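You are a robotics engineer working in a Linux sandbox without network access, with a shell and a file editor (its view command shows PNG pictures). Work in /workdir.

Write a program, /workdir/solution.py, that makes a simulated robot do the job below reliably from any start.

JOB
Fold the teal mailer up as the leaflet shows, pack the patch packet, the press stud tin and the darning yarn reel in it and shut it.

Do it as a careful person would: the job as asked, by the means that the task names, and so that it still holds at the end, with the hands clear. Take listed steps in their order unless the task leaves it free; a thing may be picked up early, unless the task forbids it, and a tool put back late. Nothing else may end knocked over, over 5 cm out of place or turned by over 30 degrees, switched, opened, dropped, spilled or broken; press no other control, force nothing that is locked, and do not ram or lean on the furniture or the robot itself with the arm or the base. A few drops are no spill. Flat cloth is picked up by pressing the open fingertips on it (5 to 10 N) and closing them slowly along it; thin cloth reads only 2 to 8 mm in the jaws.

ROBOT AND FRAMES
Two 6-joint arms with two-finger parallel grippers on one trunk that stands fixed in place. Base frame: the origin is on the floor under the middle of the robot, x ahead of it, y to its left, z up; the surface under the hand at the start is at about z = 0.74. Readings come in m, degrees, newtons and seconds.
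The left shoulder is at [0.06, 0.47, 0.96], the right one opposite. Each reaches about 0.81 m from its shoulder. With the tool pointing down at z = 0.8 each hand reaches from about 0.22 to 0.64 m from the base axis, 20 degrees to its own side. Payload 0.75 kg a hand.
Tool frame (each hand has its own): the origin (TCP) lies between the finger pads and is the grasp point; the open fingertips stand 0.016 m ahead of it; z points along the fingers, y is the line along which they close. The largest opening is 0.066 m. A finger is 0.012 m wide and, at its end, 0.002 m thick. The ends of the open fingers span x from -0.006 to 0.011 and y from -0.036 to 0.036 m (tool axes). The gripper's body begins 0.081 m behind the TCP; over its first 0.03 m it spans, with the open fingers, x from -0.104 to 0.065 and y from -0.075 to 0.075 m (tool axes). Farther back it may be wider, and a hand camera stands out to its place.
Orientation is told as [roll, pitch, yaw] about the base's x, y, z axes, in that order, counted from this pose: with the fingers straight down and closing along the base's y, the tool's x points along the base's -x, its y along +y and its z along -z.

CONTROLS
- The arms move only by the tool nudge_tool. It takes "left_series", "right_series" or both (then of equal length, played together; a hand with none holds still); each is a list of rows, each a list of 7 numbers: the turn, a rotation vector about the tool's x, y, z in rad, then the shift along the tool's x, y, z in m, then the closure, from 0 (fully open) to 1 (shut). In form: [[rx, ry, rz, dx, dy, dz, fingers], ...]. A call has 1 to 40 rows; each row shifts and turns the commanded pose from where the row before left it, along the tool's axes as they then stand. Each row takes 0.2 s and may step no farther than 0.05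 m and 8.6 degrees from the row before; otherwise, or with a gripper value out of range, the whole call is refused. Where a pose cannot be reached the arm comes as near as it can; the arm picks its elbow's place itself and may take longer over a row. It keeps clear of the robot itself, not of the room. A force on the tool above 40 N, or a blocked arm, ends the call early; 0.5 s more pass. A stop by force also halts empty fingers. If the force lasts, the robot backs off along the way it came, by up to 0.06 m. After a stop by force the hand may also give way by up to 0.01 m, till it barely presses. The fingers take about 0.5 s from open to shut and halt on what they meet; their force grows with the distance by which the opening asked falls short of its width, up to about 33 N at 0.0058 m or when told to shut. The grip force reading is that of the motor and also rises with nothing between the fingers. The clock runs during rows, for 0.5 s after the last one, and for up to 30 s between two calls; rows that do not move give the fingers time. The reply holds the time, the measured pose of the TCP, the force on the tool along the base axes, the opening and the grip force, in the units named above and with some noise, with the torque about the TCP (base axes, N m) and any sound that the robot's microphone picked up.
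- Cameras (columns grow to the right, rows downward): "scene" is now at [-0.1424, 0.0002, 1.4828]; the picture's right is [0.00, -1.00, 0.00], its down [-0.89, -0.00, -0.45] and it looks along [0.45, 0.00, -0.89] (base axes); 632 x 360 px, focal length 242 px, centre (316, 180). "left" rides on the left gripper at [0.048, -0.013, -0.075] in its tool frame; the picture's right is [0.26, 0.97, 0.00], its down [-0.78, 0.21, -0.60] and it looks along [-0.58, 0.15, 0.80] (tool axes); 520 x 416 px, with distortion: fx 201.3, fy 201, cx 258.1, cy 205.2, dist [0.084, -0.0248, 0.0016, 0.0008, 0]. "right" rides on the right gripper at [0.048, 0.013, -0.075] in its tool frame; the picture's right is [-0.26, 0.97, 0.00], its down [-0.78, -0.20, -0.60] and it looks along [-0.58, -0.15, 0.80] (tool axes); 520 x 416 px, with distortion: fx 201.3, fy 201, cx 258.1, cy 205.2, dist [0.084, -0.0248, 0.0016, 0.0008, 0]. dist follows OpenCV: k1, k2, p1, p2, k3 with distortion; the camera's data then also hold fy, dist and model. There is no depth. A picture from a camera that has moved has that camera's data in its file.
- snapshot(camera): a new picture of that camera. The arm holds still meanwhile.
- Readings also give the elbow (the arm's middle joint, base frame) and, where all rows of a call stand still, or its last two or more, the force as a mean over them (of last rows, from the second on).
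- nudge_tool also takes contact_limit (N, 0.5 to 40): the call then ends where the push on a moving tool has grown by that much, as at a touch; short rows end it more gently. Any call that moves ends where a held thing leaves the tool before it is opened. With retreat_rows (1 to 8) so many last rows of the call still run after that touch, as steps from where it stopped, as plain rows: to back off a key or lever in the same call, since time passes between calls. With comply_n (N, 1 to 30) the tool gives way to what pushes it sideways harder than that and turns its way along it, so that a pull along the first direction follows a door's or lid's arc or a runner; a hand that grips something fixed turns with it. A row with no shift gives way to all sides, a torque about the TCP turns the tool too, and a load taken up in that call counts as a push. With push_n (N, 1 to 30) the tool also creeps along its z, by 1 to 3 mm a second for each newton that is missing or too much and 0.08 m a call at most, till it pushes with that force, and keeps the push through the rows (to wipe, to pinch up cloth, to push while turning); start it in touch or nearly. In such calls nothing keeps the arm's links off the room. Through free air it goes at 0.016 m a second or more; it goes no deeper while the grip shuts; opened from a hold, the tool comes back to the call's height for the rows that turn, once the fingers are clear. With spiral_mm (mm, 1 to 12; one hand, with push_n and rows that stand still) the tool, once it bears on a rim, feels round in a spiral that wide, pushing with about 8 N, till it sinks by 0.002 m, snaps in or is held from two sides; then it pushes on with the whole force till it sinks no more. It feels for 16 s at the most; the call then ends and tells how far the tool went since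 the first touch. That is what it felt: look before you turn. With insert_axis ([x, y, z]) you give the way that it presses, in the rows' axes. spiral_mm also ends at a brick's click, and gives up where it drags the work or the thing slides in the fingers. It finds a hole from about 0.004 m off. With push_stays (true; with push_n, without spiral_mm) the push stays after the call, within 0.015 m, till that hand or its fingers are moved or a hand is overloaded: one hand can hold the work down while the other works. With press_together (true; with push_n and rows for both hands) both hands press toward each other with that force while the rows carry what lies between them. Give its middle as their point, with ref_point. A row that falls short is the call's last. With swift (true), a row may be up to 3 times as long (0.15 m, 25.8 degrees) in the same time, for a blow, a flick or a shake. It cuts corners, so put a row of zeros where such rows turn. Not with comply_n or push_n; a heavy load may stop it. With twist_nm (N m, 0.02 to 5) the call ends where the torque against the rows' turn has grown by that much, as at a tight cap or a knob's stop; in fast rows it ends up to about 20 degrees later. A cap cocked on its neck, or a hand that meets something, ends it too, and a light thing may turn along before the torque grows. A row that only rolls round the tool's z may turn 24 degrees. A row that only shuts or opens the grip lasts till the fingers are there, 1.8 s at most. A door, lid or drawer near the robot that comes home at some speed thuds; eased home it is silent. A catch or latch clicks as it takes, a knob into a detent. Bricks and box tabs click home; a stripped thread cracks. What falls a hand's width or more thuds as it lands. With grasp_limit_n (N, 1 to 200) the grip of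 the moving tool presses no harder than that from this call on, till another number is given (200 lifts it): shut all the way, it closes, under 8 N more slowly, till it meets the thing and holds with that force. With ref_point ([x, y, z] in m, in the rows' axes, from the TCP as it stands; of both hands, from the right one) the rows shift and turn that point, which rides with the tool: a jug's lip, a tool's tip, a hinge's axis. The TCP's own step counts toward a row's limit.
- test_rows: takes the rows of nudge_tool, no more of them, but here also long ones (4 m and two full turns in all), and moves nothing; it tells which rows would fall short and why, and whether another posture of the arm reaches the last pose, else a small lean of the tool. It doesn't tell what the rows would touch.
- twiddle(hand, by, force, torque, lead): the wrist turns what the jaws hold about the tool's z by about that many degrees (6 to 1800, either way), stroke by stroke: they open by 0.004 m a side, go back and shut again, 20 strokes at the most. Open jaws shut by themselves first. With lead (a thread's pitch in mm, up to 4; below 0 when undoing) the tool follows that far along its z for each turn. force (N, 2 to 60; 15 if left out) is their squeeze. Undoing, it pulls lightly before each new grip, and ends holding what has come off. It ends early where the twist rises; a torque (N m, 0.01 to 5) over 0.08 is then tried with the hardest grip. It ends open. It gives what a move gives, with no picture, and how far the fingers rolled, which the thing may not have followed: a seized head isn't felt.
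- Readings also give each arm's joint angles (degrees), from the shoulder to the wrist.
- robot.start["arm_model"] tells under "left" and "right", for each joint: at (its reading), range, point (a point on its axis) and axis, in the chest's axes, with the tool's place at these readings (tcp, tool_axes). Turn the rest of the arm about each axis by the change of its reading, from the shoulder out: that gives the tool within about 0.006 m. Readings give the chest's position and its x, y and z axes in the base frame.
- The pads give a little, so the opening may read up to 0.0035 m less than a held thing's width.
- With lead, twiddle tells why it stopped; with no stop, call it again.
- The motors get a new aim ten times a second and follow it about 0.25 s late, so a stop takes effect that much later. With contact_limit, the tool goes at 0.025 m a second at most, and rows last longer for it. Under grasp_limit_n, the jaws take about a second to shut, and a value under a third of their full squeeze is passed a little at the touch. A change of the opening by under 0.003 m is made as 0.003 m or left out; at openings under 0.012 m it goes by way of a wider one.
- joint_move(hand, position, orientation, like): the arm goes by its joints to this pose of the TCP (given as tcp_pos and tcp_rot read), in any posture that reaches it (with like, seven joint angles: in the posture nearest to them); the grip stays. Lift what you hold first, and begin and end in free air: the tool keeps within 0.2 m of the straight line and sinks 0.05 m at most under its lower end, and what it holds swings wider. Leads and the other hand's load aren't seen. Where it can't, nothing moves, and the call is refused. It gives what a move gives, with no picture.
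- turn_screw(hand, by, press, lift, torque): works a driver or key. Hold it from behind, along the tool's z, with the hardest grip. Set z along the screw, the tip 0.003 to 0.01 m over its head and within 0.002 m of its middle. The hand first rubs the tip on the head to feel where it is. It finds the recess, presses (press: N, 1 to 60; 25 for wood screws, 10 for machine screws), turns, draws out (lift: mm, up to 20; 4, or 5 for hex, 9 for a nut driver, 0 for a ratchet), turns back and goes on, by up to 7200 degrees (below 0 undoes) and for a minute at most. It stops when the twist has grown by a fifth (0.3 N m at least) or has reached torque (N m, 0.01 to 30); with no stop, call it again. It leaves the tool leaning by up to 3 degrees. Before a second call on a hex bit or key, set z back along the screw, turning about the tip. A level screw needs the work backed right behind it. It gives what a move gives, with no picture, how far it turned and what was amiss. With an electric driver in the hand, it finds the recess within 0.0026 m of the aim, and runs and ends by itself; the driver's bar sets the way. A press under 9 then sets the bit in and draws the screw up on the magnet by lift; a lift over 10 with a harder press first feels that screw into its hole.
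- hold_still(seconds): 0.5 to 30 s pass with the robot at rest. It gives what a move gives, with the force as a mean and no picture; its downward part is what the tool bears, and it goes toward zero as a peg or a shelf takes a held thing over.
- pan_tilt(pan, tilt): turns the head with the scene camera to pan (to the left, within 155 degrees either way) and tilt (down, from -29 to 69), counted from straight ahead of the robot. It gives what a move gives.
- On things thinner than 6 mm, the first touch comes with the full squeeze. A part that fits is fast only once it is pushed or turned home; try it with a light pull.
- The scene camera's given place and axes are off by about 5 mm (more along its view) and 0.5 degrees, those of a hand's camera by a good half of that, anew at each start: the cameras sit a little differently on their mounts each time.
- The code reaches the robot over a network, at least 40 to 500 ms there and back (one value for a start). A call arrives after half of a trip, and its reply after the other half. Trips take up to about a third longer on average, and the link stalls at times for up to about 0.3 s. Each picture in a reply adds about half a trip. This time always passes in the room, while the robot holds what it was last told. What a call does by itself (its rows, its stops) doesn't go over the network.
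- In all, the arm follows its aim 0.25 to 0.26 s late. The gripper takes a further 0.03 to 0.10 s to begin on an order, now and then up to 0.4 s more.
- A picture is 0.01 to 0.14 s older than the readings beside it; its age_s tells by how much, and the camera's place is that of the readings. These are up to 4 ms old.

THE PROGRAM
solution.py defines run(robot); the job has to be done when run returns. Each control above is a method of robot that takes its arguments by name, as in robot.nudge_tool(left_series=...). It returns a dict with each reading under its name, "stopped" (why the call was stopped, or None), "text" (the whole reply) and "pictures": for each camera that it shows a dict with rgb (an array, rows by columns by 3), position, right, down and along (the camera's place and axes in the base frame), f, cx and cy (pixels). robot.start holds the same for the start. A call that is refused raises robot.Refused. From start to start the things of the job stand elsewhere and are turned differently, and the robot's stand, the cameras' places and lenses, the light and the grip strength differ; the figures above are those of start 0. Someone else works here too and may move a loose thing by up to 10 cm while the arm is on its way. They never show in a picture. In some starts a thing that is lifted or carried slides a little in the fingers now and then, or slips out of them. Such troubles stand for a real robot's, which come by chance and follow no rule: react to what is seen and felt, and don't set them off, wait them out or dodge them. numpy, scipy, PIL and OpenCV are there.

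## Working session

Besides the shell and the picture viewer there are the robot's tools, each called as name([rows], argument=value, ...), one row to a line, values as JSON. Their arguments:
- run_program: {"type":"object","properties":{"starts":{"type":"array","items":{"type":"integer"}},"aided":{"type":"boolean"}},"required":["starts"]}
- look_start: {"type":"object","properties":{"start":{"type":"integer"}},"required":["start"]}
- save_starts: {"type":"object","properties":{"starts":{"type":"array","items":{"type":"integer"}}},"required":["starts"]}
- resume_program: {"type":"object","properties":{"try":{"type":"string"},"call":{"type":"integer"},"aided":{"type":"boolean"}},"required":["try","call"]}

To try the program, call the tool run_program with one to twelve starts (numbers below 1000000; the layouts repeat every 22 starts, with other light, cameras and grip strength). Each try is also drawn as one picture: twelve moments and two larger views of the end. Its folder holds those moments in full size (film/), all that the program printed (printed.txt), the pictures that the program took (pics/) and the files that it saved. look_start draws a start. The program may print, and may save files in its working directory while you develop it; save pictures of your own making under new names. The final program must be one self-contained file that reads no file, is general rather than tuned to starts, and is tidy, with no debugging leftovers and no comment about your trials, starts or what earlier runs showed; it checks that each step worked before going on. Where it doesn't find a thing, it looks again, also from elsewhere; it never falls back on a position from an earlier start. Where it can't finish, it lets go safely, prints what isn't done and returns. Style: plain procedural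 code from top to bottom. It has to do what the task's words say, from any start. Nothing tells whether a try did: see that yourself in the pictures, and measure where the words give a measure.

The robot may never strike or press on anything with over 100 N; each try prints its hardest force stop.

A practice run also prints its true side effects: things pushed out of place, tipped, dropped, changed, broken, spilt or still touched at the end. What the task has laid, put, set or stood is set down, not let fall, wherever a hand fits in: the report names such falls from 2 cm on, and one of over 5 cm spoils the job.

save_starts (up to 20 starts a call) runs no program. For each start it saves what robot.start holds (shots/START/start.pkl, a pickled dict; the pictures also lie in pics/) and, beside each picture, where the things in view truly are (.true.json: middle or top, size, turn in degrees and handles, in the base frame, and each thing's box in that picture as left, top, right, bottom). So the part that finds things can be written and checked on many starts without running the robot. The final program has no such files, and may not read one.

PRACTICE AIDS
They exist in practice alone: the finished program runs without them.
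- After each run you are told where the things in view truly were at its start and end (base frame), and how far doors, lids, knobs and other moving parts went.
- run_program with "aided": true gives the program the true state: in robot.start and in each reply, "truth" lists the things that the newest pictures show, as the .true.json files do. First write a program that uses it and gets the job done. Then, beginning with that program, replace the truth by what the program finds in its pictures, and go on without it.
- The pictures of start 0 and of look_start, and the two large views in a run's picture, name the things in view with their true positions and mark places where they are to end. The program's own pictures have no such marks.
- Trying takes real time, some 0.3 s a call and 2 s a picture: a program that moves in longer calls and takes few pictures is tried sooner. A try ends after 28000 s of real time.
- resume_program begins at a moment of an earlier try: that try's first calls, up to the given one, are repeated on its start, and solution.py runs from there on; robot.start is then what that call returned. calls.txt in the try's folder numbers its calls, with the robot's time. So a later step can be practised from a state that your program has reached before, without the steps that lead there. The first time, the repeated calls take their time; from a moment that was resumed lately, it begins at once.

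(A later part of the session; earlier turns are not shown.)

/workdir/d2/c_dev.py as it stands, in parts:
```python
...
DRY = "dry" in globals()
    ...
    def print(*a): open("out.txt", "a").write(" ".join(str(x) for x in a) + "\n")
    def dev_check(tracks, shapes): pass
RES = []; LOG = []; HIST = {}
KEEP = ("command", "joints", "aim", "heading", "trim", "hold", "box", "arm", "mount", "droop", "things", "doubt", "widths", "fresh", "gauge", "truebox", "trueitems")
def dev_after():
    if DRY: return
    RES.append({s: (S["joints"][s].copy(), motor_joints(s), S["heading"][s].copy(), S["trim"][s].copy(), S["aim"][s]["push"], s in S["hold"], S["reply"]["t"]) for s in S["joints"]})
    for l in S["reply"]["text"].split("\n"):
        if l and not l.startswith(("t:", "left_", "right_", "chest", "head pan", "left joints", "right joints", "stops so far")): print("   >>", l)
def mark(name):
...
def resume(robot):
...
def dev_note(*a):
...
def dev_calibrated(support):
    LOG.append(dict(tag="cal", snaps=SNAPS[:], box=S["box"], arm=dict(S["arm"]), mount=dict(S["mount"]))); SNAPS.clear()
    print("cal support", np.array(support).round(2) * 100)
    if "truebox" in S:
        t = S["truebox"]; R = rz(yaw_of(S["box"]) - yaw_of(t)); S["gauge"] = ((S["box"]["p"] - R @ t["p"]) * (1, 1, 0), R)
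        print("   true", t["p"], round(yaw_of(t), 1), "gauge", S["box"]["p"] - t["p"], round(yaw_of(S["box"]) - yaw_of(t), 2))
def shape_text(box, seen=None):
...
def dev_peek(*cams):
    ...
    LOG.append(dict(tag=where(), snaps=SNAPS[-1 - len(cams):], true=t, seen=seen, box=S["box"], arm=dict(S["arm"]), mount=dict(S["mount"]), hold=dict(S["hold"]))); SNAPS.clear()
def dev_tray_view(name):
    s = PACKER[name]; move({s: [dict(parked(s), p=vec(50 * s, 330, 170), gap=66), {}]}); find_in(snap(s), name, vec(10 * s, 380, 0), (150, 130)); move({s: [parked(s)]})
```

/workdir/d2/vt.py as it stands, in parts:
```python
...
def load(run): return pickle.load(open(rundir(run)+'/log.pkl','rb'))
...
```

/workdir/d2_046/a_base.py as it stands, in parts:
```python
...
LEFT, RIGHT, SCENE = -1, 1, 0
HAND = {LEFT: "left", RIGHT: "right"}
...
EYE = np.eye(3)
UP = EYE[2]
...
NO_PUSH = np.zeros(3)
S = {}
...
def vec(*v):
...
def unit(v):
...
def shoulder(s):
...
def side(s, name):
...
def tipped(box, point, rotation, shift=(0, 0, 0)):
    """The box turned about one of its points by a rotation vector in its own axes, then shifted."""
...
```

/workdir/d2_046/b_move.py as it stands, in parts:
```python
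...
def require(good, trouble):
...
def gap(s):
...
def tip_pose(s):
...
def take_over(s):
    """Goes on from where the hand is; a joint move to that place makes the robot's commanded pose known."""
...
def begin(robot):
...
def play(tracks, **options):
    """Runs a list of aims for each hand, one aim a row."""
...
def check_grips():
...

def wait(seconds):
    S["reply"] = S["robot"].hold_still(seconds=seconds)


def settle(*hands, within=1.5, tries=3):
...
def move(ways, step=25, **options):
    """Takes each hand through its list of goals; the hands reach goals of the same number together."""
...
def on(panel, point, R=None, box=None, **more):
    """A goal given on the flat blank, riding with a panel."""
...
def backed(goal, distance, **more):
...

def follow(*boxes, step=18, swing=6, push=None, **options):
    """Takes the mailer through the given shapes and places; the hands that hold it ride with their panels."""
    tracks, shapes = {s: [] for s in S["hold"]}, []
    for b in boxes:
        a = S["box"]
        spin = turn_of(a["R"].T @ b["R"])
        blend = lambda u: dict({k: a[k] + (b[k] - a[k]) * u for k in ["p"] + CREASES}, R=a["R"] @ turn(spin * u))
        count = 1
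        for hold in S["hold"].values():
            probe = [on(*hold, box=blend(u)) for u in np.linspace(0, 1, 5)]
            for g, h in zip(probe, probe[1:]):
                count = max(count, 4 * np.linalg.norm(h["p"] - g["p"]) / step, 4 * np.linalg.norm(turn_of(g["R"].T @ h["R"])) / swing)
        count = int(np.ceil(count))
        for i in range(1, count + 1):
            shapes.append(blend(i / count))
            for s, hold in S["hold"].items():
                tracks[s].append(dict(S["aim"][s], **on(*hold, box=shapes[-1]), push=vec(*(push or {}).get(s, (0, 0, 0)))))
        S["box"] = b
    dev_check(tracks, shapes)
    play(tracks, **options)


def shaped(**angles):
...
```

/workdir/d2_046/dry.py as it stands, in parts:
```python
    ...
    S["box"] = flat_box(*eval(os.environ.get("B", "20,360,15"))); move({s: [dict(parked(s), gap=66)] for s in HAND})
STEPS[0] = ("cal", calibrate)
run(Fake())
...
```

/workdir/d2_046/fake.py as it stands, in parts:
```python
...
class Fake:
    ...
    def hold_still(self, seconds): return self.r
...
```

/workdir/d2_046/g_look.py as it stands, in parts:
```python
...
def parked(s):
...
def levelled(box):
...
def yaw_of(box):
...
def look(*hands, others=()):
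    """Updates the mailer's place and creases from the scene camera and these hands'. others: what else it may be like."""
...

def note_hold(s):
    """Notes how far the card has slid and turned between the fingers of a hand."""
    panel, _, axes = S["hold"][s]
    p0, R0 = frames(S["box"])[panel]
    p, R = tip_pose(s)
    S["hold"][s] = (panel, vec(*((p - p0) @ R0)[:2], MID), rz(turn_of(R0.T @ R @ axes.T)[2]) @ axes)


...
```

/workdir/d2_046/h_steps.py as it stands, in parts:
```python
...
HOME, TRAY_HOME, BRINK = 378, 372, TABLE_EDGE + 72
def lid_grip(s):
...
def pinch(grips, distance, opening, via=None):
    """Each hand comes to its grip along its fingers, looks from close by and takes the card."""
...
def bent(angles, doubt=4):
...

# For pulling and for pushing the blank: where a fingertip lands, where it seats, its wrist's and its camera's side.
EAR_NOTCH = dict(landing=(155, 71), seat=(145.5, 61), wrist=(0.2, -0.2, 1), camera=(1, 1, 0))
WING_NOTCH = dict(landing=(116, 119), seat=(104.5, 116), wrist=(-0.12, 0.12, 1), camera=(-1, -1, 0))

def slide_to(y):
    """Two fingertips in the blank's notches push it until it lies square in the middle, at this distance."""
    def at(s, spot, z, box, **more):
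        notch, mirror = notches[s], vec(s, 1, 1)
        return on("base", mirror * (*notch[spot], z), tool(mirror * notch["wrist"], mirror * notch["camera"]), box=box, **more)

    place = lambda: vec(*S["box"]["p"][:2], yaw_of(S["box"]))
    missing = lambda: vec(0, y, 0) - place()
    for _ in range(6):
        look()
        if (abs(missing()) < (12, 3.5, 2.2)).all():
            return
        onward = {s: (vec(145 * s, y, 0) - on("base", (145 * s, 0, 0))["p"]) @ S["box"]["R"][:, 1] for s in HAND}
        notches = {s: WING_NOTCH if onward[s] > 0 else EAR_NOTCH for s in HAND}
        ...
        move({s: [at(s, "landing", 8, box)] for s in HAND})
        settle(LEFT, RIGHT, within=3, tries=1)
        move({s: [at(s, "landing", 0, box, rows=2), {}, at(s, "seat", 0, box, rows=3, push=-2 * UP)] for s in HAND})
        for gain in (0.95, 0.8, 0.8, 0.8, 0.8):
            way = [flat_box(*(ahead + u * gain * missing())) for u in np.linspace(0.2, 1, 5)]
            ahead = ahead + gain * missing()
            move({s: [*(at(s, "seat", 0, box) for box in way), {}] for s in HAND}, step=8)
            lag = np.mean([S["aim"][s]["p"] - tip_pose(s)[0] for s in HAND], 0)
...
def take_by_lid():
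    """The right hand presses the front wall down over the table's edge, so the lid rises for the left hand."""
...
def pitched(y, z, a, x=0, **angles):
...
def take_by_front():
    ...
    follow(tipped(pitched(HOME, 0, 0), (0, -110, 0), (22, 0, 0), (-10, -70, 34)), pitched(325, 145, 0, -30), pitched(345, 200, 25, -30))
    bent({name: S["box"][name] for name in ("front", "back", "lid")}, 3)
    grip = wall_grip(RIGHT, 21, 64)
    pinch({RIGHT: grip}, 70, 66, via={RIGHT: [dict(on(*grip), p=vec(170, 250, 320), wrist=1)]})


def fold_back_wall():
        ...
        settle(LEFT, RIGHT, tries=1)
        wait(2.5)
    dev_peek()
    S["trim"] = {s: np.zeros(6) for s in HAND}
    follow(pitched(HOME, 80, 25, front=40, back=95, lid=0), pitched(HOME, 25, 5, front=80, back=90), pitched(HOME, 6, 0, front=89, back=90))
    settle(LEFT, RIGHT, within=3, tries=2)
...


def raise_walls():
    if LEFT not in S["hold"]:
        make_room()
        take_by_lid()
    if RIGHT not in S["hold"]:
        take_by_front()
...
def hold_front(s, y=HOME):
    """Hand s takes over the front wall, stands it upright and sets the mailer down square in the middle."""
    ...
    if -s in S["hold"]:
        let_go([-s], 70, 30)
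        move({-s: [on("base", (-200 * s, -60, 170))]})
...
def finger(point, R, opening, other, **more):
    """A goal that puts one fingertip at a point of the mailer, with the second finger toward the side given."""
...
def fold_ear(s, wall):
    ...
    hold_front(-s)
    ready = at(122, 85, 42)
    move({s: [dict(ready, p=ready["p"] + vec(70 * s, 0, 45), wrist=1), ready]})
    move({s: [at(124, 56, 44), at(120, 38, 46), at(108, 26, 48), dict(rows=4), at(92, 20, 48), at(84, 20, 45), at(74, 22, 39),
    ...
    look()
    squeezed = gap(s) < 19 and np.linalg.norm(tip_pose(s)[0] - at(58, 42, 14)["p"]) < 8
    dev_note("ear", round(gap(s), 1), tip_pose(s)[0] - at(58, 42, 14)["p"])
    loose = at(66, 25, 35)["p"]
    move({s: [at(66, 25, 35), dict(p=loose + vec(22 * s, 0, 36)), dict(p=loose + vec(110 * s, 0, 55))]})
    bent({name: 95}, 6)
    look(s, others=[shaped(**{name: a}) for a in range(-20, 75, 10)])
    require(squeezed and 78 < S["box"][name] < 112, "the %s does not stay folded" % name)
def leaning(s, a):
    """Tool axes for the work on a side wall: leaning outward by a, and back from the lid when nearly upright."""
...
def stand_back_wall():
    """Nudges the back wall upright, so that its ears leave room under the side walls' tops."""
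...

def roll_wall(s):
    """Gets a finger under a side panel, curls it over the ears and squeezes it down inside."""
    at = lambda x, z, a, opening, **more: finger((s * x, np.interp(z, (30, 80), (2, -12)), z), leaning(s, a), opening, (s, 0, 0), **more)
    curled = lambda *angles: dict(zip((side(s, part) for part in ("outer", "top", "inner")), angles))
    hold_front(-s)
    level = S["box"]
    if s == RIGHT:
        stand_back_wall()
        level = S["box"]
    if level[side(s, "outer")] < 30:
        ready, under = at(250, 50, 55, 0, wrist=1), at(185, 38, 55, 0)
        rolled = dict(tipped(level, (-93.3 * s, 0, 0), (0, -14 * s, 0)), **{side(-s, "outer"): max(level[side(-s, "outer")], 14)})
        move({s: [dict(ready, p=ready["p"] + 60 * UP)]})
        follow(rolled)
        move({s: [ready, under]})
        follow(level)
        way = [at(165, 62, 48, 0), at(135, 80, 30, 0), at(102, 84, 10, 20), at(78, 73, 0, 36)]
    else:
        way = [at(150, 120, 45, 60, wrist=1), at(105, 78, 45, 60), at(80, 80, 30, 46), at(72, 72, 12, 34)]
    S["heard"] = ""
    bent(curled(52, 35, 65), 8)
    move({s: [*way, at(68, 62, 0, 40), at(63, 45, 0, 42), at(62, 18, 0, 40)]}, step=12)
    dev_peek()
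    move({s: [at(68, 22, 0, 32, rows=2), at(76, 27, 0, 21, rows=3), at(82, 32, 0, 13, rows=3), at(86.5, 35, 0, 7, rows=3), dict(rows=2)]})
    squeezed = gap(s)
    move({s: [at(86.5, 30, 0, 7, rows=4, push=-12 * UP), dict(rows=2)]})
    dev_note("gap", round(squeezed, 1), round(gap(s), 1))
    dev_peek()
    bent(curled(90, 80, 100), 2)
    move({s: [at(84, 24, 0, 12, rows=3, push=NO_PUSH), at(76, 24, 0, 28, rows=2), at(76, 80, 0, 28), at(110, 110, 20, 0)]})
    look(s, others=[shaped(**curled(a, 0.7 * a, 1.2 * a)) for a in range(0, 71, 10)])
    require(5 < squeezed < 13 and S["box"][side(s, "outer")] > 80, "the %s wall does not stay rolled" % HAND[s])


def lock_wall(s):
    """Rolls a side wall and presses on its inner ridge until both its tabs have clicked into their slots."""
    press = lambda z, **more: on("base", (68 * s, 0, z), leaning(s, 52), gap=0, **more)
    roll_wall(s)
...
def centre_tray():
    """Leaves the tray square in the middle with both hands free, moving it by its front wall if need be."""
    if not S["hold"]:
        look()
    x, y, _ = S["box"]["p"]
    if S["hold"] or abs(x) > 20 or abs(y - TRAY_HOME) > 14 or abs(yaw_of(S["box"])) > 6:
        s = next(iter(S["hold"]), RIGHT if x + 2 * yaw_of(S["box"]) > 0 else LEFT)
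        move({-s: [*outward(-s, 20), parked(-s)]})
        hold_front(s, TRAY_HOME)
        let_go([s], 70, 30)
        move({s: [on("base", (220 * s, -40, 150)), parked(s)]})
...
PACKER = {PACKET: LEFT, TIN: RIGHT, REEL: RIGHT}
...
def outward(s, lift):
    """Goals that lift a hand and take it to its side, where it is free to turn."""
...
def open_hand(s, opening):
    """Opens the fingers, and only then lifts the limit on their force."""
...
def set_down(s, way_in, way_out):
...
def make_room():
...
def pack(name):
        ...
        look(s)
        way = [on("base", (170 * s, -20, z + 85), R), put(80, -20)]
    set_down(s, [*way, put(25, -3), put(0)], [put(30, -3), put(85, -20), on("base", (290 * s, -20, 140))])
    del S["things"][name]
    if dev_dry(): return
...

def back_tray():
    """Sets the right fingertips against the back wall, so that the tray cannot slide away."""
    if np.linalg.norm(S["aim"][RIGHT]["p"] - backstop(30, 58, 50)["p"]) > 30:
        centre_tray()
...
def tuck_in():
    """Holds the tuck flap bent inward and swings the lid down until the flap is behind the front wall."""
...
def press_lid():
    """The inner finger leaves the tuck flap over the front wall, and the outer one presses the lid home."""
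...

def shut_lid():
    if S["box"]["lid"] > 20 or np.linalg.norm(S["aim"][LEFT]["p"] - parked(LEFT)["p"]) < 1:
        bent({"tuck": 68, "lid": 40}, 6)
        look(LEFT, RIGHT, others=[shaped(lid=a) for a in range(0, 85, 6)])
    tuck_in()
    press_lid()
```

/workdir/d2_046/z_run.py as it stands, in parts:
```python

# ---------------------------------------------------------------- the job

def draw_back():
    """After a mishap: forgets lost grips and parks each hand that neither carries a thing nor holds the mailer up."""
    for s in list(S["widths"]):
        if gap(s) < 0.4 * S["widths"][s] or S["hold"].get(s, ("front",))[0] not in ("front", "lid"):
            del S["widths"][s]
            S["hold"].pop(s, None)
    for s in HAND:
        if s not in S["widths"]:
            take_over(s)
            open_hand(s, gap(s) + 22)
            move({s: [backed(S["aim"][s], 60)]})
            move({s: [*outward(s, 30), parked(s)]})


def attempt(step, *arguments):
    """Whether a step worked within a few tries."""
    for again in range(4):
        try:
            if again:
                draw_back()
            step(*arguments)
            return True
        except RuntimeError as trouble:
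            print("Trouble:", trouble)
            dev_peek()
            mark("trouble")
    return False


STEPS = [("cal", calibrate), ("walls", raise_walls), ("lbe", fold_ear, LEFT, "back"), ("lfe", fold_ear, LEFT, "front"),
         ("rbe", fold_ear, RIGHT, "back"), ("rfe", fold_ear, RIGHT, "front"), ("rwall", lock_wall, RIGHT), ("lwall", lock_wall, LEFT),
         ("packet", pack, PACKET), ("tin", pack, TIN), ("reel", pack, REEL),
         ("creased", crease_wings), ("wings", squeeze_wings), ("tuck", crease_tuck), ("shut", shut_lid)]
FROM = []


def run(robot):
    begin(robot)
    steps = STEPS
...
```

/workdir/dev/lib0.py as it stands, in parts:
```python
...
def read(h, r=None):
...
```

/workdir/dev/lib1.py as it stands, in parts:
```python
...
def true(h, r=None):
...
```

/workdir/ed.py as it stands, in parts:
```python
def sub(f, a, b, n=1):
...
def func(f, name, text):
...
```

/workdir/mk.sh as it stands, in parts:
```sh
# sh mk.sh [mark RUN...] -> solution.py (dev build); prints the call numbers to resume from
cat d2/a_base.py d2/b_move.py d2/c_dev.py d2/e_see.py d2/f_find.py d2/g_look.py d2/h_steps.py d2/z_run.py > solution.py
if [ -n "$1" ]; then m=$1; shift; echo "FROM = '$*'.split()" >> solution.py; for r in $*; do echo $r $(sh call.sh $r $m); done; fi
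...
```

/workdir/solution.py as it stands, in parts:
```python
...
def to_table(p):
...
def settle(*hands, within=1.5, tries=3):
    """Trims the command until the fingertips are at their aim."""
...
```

```bash
cd /workdir && python3 - <<'E'
exec(open('ed.py').read())
# let_go with lift
func('h_steps.py','let_go','''
def let_go(hands, distance, opening, lift=0):
    for s in hands:
        del S["hold"][s], S["widths"][s]
    free = {s: dict(S["aim"][s], p=S["aim"][s]["p"] + lift * UP, gap=opening, push=NO_PUSH) for s in hands}
    move({s: [dict(gap=opening, rows=3, push=NO_PUSH), free[s], backed(free[s], distance)] for s in hands})
''')
sub('h_steps.py','let_go([-s], 70, 30)','let_go([-s], 60, 30, lift=14)')
sub('h_steps.py','let_go([s], 70, 30)','let_go([s], 60, 30, lift=14)')
# slide
sub('h_steps.py','''# For pulling and for pushing the blank: where a fingertip lands, where it seats, its wrist's and its camera's side.
EAR_NOTCH = dict(landing=(155, 71), seat=(145.5, 61), wrist=(0.2, -0.2, 1), camera=(1, 1, 0))
WING_NOTCH = dict(landing=(116, 119), seat=(104.5, 116), wrist=(-0.12, 0.12, 1), camera=(-1, -1, 0))''',
'''# For pulling and for pushing the blank: where a fingertip lands, where it seats, its wrist's and its camera's side,
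# and the lift in N that keeps it from wedging on the table when it slides away from its shoulder.
EAR_NOTCH = dict(landing=(155, 71), seat=(145.5, 61), wrist=(0.2, -0.2, 1), camera=(1, 1, 0), lift=4)
WING_NOTCH = dict(landing=(116, 119), seat=(104.5, 116), wrist=(-0.12, 0.12, 1), camera=(-1, -1, 0), lift=1)''')
sub('h_steps.py','''    place = lambda: vec(*S["box"]["p"][:2], yaw_of(S["box"]))
''','''    def sliding(s, box):
        goal, here = at(s, "seat", 0, box), S["aim"][s]["p"]
        away = unit(goal["p"] - here + 0.01) @ unit((here - shoulder(s)) * (1, 1, 0))
        return dict(goal, push=(notches[s]["lift"] * max(away, 0) - 2) * UP)

    place = lambda: vec(*S["box"]["p"][:2], yaw_of(S["box"]))
''')
sub('h_steps.py','''[*(at(s, "seat", 0, box) for box in way), {}]''','''[*(sliding(s, box) for box in way), {}]''')
# ears
sub('h_steps.py','''at(58, 42, 14)["p"]) < 8''','''at(58, 42, 14)["p"]) < 14''')
sub('h_steps.py','''dict(p=loose + vec(110 * s, 0, 55))]})''','''dict(p=loose + vec(60 * s, 0, 45)), dict(p=loose + vec(110 * s, -55 * f, 55))]})''')
sub('h_steps.py','''for a in range(-20, 75, 10)])''','''for a in range(-20, 51, 10)])''')
# raise_walls
sub('h_steps.py','''    if LEFT not in S["hold"]:
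        make_room()
        take_by_lid()
''','''    if not S["hold"]:
        make_room()
        take_by_lid()
    if LEFT not in S["hold"]:
        pinch({LEFT: lid_grip(LEFT)}, 70, 66)
''')
sub('h_steps.py','''    look()





# ---''','''    look()


# ---''')
func('h_steps.py','roll_wall','''
def roll_wall(s):
    """Gets a finger under a side panel, curls it over the ears and squeezes it down inside."""
    at = lambda x, z, a, opening, **more: finger((s * x, np.interp(z, (30, 80), (2, -12)), z), leaning(s, a), opening, (s, 0, 0), **more)
    curled = lambda *angles: dict(zip((side(s, part) for part in ("outer", "top", "inner")), angles))
    hold_front(-s)
    if s == RIGHT:
        stand_back_wall()
    level = S["box"]
    lying, kinked = level[side(s, "outer")] < 30, level[side(s, "top")] > 35
    if lying:
        ready, under = at(250, 50, 55, 0, wrist=1), [at(185, 42, 55, 0), at(130, 26, 55, 0)] if kinked else [at(185, 38, 55, 0)]
        rolled = dict(tipped(level, (-93.3 * s, 0, 0), (0, -14 * s, 0)), **{side(-s, "outer"): max(level[side(-s, "outer")], 14)})
        move({s: [dict(ready, p=ready["p"] + 60 * UP)]})
        follow(rolled)
        move({s: [ready, *under]})
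        follow(level)
    if lying and kinked:
        move({s: [at(118, 36, 45, 0), at(101, 42, 30, 0), dict(rows=15), at(170, 50, 50, 0, rows=6)]})
        dev_peek()
    if lying and not kinked:
        way = [at(165, 62, 48, 0), at(135, 80, 30, 0), at(102, 84, 10, 20), at(78, 73, 0, 36)]
    else:
        way = [at(160, 120, 45, 60, wrist=1), at(105, 78, 45, 60), at(80, 80, 30, 46), at(72, 72, 12, 34)]
    S["heard"] = ""
    move({s: [*way, at(68, 62, 0, 40), at(63, 45, 0, 42), at(62, 18, 0, 40)]}, step=12)
    dev_peek()
    move({s: [at(68, 22, 0, 32, rows=2), at(76, 27, 0, 21, rows=3), at(82, 32, 0, 13, rows=3), at(86.5, 35, 0, 7, rows=3), dict(rows=2)]})
    squeezed = gap(s)
    move({s: [at(86.5, 30, 0, 7, rows=4, push=-12 * UP), dict(rows=2)]})
    dev_note("gap", round(squeezed, 1), round(gap(s), 1))
    dev_peek()
    bent(curled(90, 80, 100), 2)
    move({s: [at(84, 24, 0, 12, rows=3, push=NO_PUSH), at(76, 24, 0, 28, rows=2), at(76, 80, 0, 28), at(110, 110, 20, 0)]})
    look(s, others=[shaped(**curled(a, *rest)) for a in range(0, 71, 10) for rest in ((0.7 * a, 1.2 * a), (88, 0))])
    require(5 < squeezed < 13 and S["box"][side(s, "outer")] > 80, "the %s wall does not stay rolled" % HAND[s])
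''')
func('h_steps.py','shut_lid','''
def shut_lid():
    tuck_in()
    press_lid()
''')
sub('h_steps.py','''    back_tray()
    lid, start = S["box"]["lid"], S["box"]["tuck"] - 12
''','''    back_tray()
    lid, start = S["box"]["lid"], min(S["box"]["tuck"], 68) - 12
''')
# follow: keep the shape that the hands have reached
sub('b_move.py','''    dev_check(tracks, shapes)
    play(tracks, **options)
''','''    dev_check(tracks, shapes)
    try:
        play(tracks)
    except RuntimeError:
        S["box"] = min(shapes, key=lambda box: sum(np.linalg.norm(on(*hold, box=box)["p"] - tip_pose(s)[0]) for s, hold in S["hold"].items()))
        raise
''')
sub('b_move.py','def follow(*boxes, step=18, swing=6, push=None, **options):','def follow(*boxes, step=18, swing=6, push=None):')
sub('b_move.py','''def wait(seconds):
    S["reply"] = S["robot"].hold_still(seconds=seconds)
''','''def wait(seconds):
    S["reply"] = S["robot"].hold_still(seconds=seconds)
    check_grips()
''')
sub('g_look.py','''def note_hold(s):''','''def as_held(box):
    """The box, in its shape, where a hand holds it, or else on the table."""
    if not S["hold"]:
        return levelled(box)
    s, hold = next(iter(S["hold"].items()))
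    held, (p, R) = on(*hold, box=box), tip_pose(s)
    spin = R @ held["R"].T
    return dict(box, p=p + spin @ (box["p"] - held["p"]), R=spin @ box["R"])


def look_afresh(creases):
    """Finds where the mailer has got to and how far these creases have sprung back."""
    for name in creases:
        S["box"], S["doubt"][name] = as_held(S["box"]), 6
        look(LEFT, RIGHT, others=[as_held(shaped(**{name: a})) for a in range(0, 96, 8)])


def note_hold(s):''')
open('d2/z_run.py','w').write('''

# ---------------------------------------------------------------- the job

def draw_back():
    """After a mishap: forgets lost grips and parks each hand that neither carries a thing nor holds the mailer up."""
    for s in list(S["widths"]):
        if gap(s) < 0.4 * S["widths"][s] or S["hold"].get(s, ("front",))[0] not in ("front", "lid"):
            del S["widths"][s]
            S["hold"].pop(s, None)
    for s in HAND:
        if s not in S["widths"]:
            take_over(s)
            open_hand(s, gap(s) + 22)
            move({s: [backed(S["aim"][s], 60)]})
            move({s: [*outward(s, 30), parked(s)]})


def put_everything_down():
    if S["hold"]:
        follow(shaped(p=vec(0, HOME, 1), R=EYE))
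        let_go(list(S["hold"]), 60, 30, lift=14)
    for s in list(S["widths"]):
        up, aside = outward(s, 60)
        set_down(s, [up, aside, dict(p=vec(*aside["p"][:2], 10))], [aside])
    draw_back()


def attempt(step, arguments=(), creases=()):
    """Whether a step worked within a few tries. creases: those that may have sprung back after a mishap."""
    for again in range(4):
        try:
            if again:
                draw_back()
                look_afresh(creases)
            step(*arguments)
            return True
        except (RuntimeError, S["robot"].Refused) as trouble:
            print("Trouble:", trouble)
            dev_peek()
            mark("trouble")
    return False


STEPS = [
    ("find the flat mailer", calibrate, (), []),
    ("raise the front and back walls", raise_walls, (), ["front", "back"]),
    *(("fold in the %s %s ear" % (HAND[s], wall), fold_ear, (s, wall), ["front"]) for s in HAND for wall in ("back", "front")),
    *(("roll and lock the %s wall" % HAND[s], lock_wall, (s,), ["front", side(s, "outer"), side(s, "top")]) for s in (RIGHT, LEFT)),
    *(("pack the " + name, pack, (name,), []) for name in PACKER),
    ("crease the lid's wings", crease_wings, (), ["left wing", "right wing"]),
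    ("fold in the lid's wings", squeeze_wings, (), []),
    ("crease the tuck flap", crease_tuck, (), ["lid", "tuck"]),
    ("shut the lid", shut_lid, (), ["lid", "tuck"]),
]
FROM = []


def run(robot):
    begin(robot)
    for i, (_, *step) in enumerate(STEPS):
        if dev_skip(i): continue
        if not dev_attempt(*step):
            attempt(put_everything_down)
            print("Not done:", "; ".join(words for words, *_ in STEPS[i:]))
            return
        mark(MARKS[i])
    print("The mailer is folded, packed and shut.")
''')
open('d2/c_dev.py','a').write('''
MARKS = "cal walls lbe lfe rbe rfe rwall lwall packet tin reel creased wings tuck shut".split()
def dev_skip(i):
    if i == 0 and S["robot"].start["t"] > 1:
        name = resume(S["robot"]); S["first"] = S["step"] if name == "trouble" else MARKS.index(name) + 1
        if name == "trouble": draw_back(); look_afresh(STEPS[S["first"]][3])
    S["step"] = i
    return i < S.get("first", 0)
def dev_attempt(*step):
    try: return attempt(*step)
    except Exception:
        import traceback; print(traceback.format_exc()); mark("crash"); return False
FAULTS = {}
def dev_fault(tag):
    """dev: opens a hand at a chosen moment, to try the recovery"""
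    if DRY or "fault" not in S or not S["fault"] or S["fault"][0][0] != tag: return
    _, s, *rows = S["fault"].pop(0); print("   FAULT", tag, s); keep = S["aim"][s]["gap"]; w = S["widths"].pop(s)
    play({s: [dict(S["aim"][s], gap=min(w + 14, 66))] * 6}); move({s: [backed(S["aim"][s], 25 if s not in S["hold"] else 45)]}); play({s: [dict(S["aim"][s], gap=keep)] * 8}); S["widths"][s] = w; check_grips()
''')
sub('c_dev.py','"gauge", "truebox", "trueitems")','"gauge", "truebox", "trueitems", "step")')
sub('c_dev.py','''        print("   true", t["p"]''','''        S["fault"] = next((list(f) for k, f in FAULTS.items() if np.linalg.norm(t["p"][:2] - k) < 2.5), [])
        print("   true", t["p"]''')
sub('dry.py','STEPS[0] = ("cal", calibrate)','STEPS[0] = ("cal", calibrate, (), [])')
sub('h_steps.py','    dev_tray_view(name)\n','')
E
sh mk.sh; python3 d2/dry.py | head -70; cat d2/fake.py
```

```text
== cal 2
  f26-31 slide_to:1070 Lfing=-2(Louter@5) Rfing=-2(Router@5)
  f32-47 slide_to:1074 Lfing=-3(Ltop@11) Rfing=-3(Router@4)
  f48-53 slide_to:1074 Lfing=-2(Louter@0) Rfing=-3(Router@3)
  f54-62 slide_to:1082 Lfing=-1(Louter@0) Rfing=-1(Router@0)
  f63-90 take_by_lid:1094 Rplat=9
  f91-98 take_by_lid:1097 Rfing=-4(front@7) Rplat=9
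  f104-111 pinch:1014 Lfing=0(Lwing@5)
  f112-143 take_by_lid:1102 Rbody=4(cam/base@0) Rfing=3(front@0) Rplat=9
  f144-154 take_by_front:1111 Lfing=0(Lwing@1) Ljoint=4(q1=63@10)
  f180-187 pinch:1014 Rfing=0(Rfe@5)
== both 51
  f188-205 fold_back_wall:1119 Lfing=0(Lwing@14) Ljoint=4(q1=63@0) Rfing=0(Rfe@11)
  f206-210 fold_back_wall:1121 Lbody=4(cam/Linner@4) Lfing=0(Lwing@3) Rfing=0(Rfe@0)
  f211-223 fold_back_wall:1127 Lbody=12(cam/Linner@0) Lfing=0(Lwing@8) Rfing=0(Rfe@3)
  f224-225 fold_back_wall:1131 Lfing=0(Lwing@1) Rfing=0(Rfe@1)
== walls 65
  f236-237 hold_front:1158 Rfing=0(Rfe@0)
  f238-245 fold_ear:1179 Ltable=20
  f246-265 fold_ear:1180 Lbody=3(rail/Lwing@19) Lfing=-10(Lbe@19) Ltable=19
  f266-274 fold_ear:1188 Lbody=6(rail/Lwing@0) Lfing=-2(Lwing@0) Ltable=20
== lbe 76
  f275-276 hold_front:1158 Rfing=0(Rfe@0)
  f277-284 fold_ear:1179 Ltable=21 Ljoint=4(q5=-166@7)
  f285-304 fold_ear:1180 Lbody=12(cam/Linner@19) Lfing=-3(Lfe@2) Ltable=21 Ljoint=5(q5=-164@0)
  f305-313 fold_ear:1188 Lbody=13(cam/Linner@1) Lfing=1(front@0) Ltable=21
== lfe 87
  f321-323 pinch:1012 hands=17(@2)
  f324-329 pinch:1014 hands=17(@0) Lfing=0(front@3)
  f330-336 let_go:1025 hands=17(@0) Rfing=4(Rfe@0)
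  f345-356 fold_ear:1179 Rtable=20
  f357-376 fold_ear:1180 Rbody=3(rail/Rwing@19) Rfing=-10(Rbe@19) Rtable=19
  f377-385 fold_ear:1188 Rbody=6(rail/Rwing@0) Rfing=-2(Rwing@0) Rtable=20
== rbe 108
  f388-395 fold_ear:1179 Rtable=21 Rjoint=4(q5=-166@7)
  f396-415 fold_ear:1180 Rbody=12(cam/Rinner@19) Rfing=-3(Rfe@2) Rtable=21 Rjoint=5(q5=-164@0)
  f416-424 fold_ear:1188 Rbody=12(cam/Rinner@0) Rfing=1(front@0) Rtable=21
== rfe 119
  f427-445 stand_back_wall:1205 Rbody=9(rail/Rwing@15) Rfing=-4(back@15) Rjoint=7(q1=60@11)
  f446-458 stand_back_wall:1207 Rbody=10(rail/Rwing@1) Rfing=-2(back@0) Rjoint=7(q1=60@5)
  f484-503 roll_wall:1235 hands=18(@16) Rfing=1(front@19)
  f504-516 roll_wall:1237 hands=22(@4) Rfing=-2(Rfe@10)
  f517-522 roll_wall:1239 Rfing=-2(Rbe@3)
  f523-535 roll_wall:1243 hands=23(@6) Rfing=-1(Rbe@0)
  f536-548 lock_wall:1253 Rfing=-1(Rinner@6)
  f549-553 lock_wall:1255 Rfing=0(Rinner@0)
== rwall 156
  f570-572 pinch:1012 hands=21(@2) Rfing=0(Rtop@2)
  f573-578 pinch:1014 hands=21(@0) Rfing=0(Rtop@2)
  f579-585 let_go:1025 hands=20(@3) Lfing=2(front@0)
  f593-594 hold_front:1158 Rfing=-0(Rinner@0)
  f608-610 roll_wall:1224 Rfing=-0(Rinner@1)
  f617-619 roll_wall:1226 Rfing=-0(Rinner@2)
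  f620-639 roll_wall:1235 hands=18(@16) Lfing=1(front@19)
  f640-652 roll_wall:1237 hands=22(@4) Lfing=-2(Lfe@10)
  f653-658 roll_wall:1239 Lfing=-2(Lbe@3)
  f659-671 roll_wall:1243 hands=23(@6) Lfing=-1(Lbe@0)
  f672-684 lock_wall:1253 Lfing=-1(Linner@6)
  f685-689 lock_wall:1255 Lfing=0(Linner@0)
== lwall 196
  f708-709 hold_front:1158 Rfing=-0(Rinner@0)
  f710-716 let_go:1025 Rfing=-0(Rinner@2)
  f819-834 set_down:1374 Lbody=16(cam/lid@13)
  f835-871 set_down:1377 Lbody=18(cam/Lwing@0)
== packet 245
  f925-940 set_down:1374 Rbody=15(cam/lid@13)
  f941-977 set_down:1377 Rbody=16(cam/lid@0)
== tin 275
== reel 310
  f1117-1122 pinch:1014 Lfing=0(Lwing@3) Rfing=0(Rwing@3)
# python3 d2/fake.py [file]: runs the program on a fake robot whose world is the program's own belief (catches Python errors)
import sys, os, pickle
src = open(sys.argv[1] if len(sys.argv) > 1 else '/workdir/solution.py').read(); os.makedirs('/tmp/fake', exist_ok=True); os.chdir('/tmp/fake'); open('out.txt', 'w')
exec(src)
ITEM = {PACKET: [vec(-230, 400, 0), 70], TIN: [vec(250, 330, 0), 0], REEL: [vec(221, 505, 0), 0]}
class Fake:
    class Refused(Exception): pass
    def __init__(self):
        self.start = pickle.load(open('/workdir/shots/6/start.pkl', 'rb')); self.start["truth"] = []; self.r = dict(self.start, text=""); self.held = {}
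        S["reply"] = self.start; self.mount = {}
        for s in HAND:
            P = self.start["pictures"][HAND[s]]; p, R = pose_read(s)
            self.mount[s] = (R.T @ (to_table(P["position"]) - p), R.T @ TO_TABLE @ np.column_stack([P[k] for k in ("right", "down", "along")]))
    def nudge_tool(self, left_series=None, right_series=None, **kw):
        self.r = dict(self.r, t=self.r["t"] + 0.2 * len(left_series or right_series) + 0.8, stopped=None, text="t: click")
        for s in HAND:
            q = S["joints"][s]; p, R = fk(s, q); h = HAND[s]; g = max(S["aim"][s]["gap"], 2.2)
            if s in self.held and g < 20:
                ITEM[self.held[s]][0] = p * (1, 1, 0)
            self.held.pop(s, 0)
            for n, (c, _) in ITEM.items():
                if np.linalg.norm((c - p)[:2]) < 8 and g < 20: g = 2 * SIZE[n][1] - 1.3; self.held[s] = n
            self.r[h + "_tcp_pos"] = TO_TABLE.T @ (p - TIP * R[:, 2] + TABLE_Z * UP) / 1000
            self.r[h + "_tcp_rot"] = Rotation.from_matrix(TO_TABLE.T @ R @ np.diag([-1., 1, -1])).as_euler("xyz", degrees=True)
            self.r[h + "_joint angles"] = np.insert(q, 2, 0); self.r[h + "_finger_gap"] = g / 1000
        return self.r
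    def joint_move(self, **kw): return self.r
    def pan_tilt(self, **kw): return self.r
    def hold_still(self, seconds): return self.r
    def snapshot(self, camera):
        P = dict(self.start["pictures"][camera]); s = {"scene": 0, "left": -1, "right": 1}[camera]
        if s:
            p, R = fk(s, S["joints"][s]); c, A = p + R @ self.mount[s][0], TO_TABLE.T @ R @ self.mount[s][1]
            P.update(position=TO_TABLE.T @ (c + TABLE_Z * UP) / 1000, right=A[:, 0], down=A[:, 1], along=A[:, 2])
        keep = S["arm"], S["mount"]; S["arm"] = {k: 0 * v for k, v in keep[0].items()}; S["mount"] = {k: 0 * v for k, v in keep[1].items()}
        v = make_view(s, P); S["arm"], S["mount"] = keep; box = S.get("box") if "gauge" in S or S["arm"][1].any() else flat_box(20, 360, 15)
        wood = vec(200, 160, 110); im = np.zeros(P["rgb"].shape, np.uint8); im[:] = wood; base = np.log(wood + 12)
        def poly(pts, col):
            if ((pts - v["c"]) @ v["R"][:, 2] > 5).all(): cv2.fillPoly(im, [np.clip(8 * project(v, pts), -2e4, 2e4).astype(np.int32)], [float(x) for x in col], cv2.LINE_AA, 3)
        def col(k): b, r, y = TINT[k]; g = b - (r - y) / 3; return np.exp(base + (g + r, g, g - y)) - 12
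        for k, (p0, R0) in enumerate(frames(box).values()): poly(p0 + RIM[RIM_PANEL == k] @ R0.T, (40, 120, 120))
        for n, (c, yaw) in ITEM.items():
            l, w, h = SIZE[n]; ring = lambda r, z: np.array([c + (r * cos(a), r * sin(a), z) for a in range(0, 360, 15)])
            rect = lambda y0, y1, z: c + np.array([(-l, y0, z), (l, y0, z), (l, y1, z), (-l, y1, z)]) @ rz(yaw).T
            for z in np.linspace(0, h, 8):
                if n == PACKET: poly(rect(-w, w, z), col("grey"))
                elif n == TIN: poly(ring(w, z), col("red" if z > 11 else "grey"))
                else: poly(ring(15.5 if 2 < z < 27 else w, z), col("yarn" if 2 < z < 27 else "flange"))
            if n == PACKET: poly(rect(-w, w, h), col("paper")); poly(rect(-w, -9.3, h), col("blue"))
            if n == TIN: poly(ring(21.3, h), col("cream"))
        F = frames(box); back = lambda p: TO_TABLE.T @ (p + TABLE_Z * UP) / 1000
        truth = [dict(name="teal mailer " + k, now=box[n], centre=back(F[n][0] + F[n][1] @ vec(*c, MID))) for k, (n, c) in globals().get("TRUE", {}).items()] + [dict(name=n, centre=back(c), yaw=y, tilt=0) for n, (c, y) in ITEM.items()]
        return dict(pictures={camera: dict(P, rgb=im)}, truth=truth, text="", stopped=None)
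def require(good, trouble):
    if not good: print("REQUIRE", trouble)
run(Fake())
os.system("wc -l out.txt; grep -A9 Traceback out.txt; grep -e REQUIRE -e find -e yaw out.txt; tail -n 2 out.txt | cut -c1-200")
```

```bash
cd /workdir && python3 - <<'E'
exec(open('ed.py').read())
sub('h_steps.py','''    bent({name: S["box"][name] for name in ("front", "back", "lid")}, 3)
''','''    dev_fault("lift")
    bent({name: S["box"][name] for name in ("front", "back", "lid")}, 3)
''')
sub('h_steps.py','''    settle(LEFT, RIGHT, within=3, tries=1)
    follow(pitched(HOME, 110, 46, front=12, back=158, lid=-11))
''','''    dev_fault("fold")
    settle(LEFT, RIGHT, within=3, tries=1)
    follow(pitched(HOME, 110, 46, front=12, back=158, lid=-11))
''')
sub('h_steps.py','''    ready = at(122, 85, 42)
''','''    dev_fault(name)
    ready = at(122, 85, 42)
''')
sub('h_steps.py','''        look(s)
        way = [on("base", (170 * s, -20, z + 85), R), put(80, -20)]
''','''        dev_fault("carry " + name)
        look(s)
        way = [on("base", (170 * s, -20, z + 85), R), put(80, -20)]
        dev_over("over " + name, s, way)
''')
sub('h_steps.py','''        wait(2.5)
        dev_peek()
    follow(dict(wings(62''','''        wait(2.5)
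        dev_peek()
        dev_fault("wings")
    follow(dict(wings(62''')
open('d2/c_dev.py','a').write('''def dev_over(tag, s, way):
    if not DRY and S.get("fault") and S["fault"][0][0] == tag: move({s: way}); dev_fault(tag)
def dev_layout(n):
    import json, glob
    T = json.load(open(glob.glob('/workdir/shots/%d/pics/*scene*.true.json' % n)[0])); T = T if isinstance(T, list) else [x for x in T.values() if isinstance(x, list)][0]
    return tuple(float(v) for v in to_table([t for t in T if t["name"] == "teal mailer"][0]["centre"])[:2].round(1))
''')
sub('c_dev.py','S["first"] = S["step"] if name','S["first"] = globals().get("FIRST", S.get("step")) if name')
E
cat > d2/mkf.py <<'E'
# python3 d2/mkf.py "{layout: [(tag, hand), ...]}" : appends a FAULTS table to solution.py
import sys
dry=True
for f in ('a_base','b_move','c_dev'): exec(open('/workdir/d2/%s.py'%f).read())
F={dev_layout(n):f for n,f in eval(sys.argv[1]).items()}; print(F)
open('/workdir/solution.py','a').write("FAULTS = %r\n"%F)
E
sh mk.sh; python3 d2/fake.py | tail; python3 d2/mkf.py "{1:[('lift',-1),('carry darning yarn reel',1)],3:[('fold',-1),('over patch packet',-1)],8:[('fold',1),('over press stud tin',1)],10:[('left front ear',1),('over darning yarn reel',1)],11:[('carry press stud tin',1),('wings',-1)],12:[('carry patch packet',-1),('carry darning yarn reel',1)],15:[('over patch packet',-1),('over press stud tin',1),('over darning yarn reel',1)]}"
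```

```text
   . find press stud tin 0 0.88 [297. 330.   0.] 0 False
   . find press stud tin 1 0.85 [300. 331.   0.] 0 False
   . find darning yarn reel 0 0.93 [218. 500.   0.] 0 False
   . find darning yarn reel 0 0.75 [211. 476.   0.] 75 True
   . find darning yarn reel 0 0.93 [218. 500.   0.] 0 False
   . find darning yarn reel 0 0.75 [211. 476.   0.] 75 True
   . find darning yarn reel 1 0.77 [224. 504.   0.] 0 False
   . find darning yarn reel 1 0.5 [203. 496.   0.] 23 True
== MARK shut t 544.4000000000007
The mailer is folded, packed and shut.
{(-39.0, 376.0): [('lift', -1), ('carry darning yarn reel', 1)], (14.0, 329.0): [('fold', -1), ('over patch packet', -1)], (11.0, 389.0): [('fold', 1), ('over press stud tin', 1)], (17.0, 366.0): [('left front ear', 1), ('over darning yarn reel', 1)], (44.0, 352.0): [('carry press stud tin', 1), ('wings', -1)], (-33.0, 357.0): [('carry patch packet', -1), ('carry darning yarn reel', 1)], (63.0, 372.0): [('over patch packet', -1), ('over press stud tin', 1), ('over darning yarn reel', 1)]}
```

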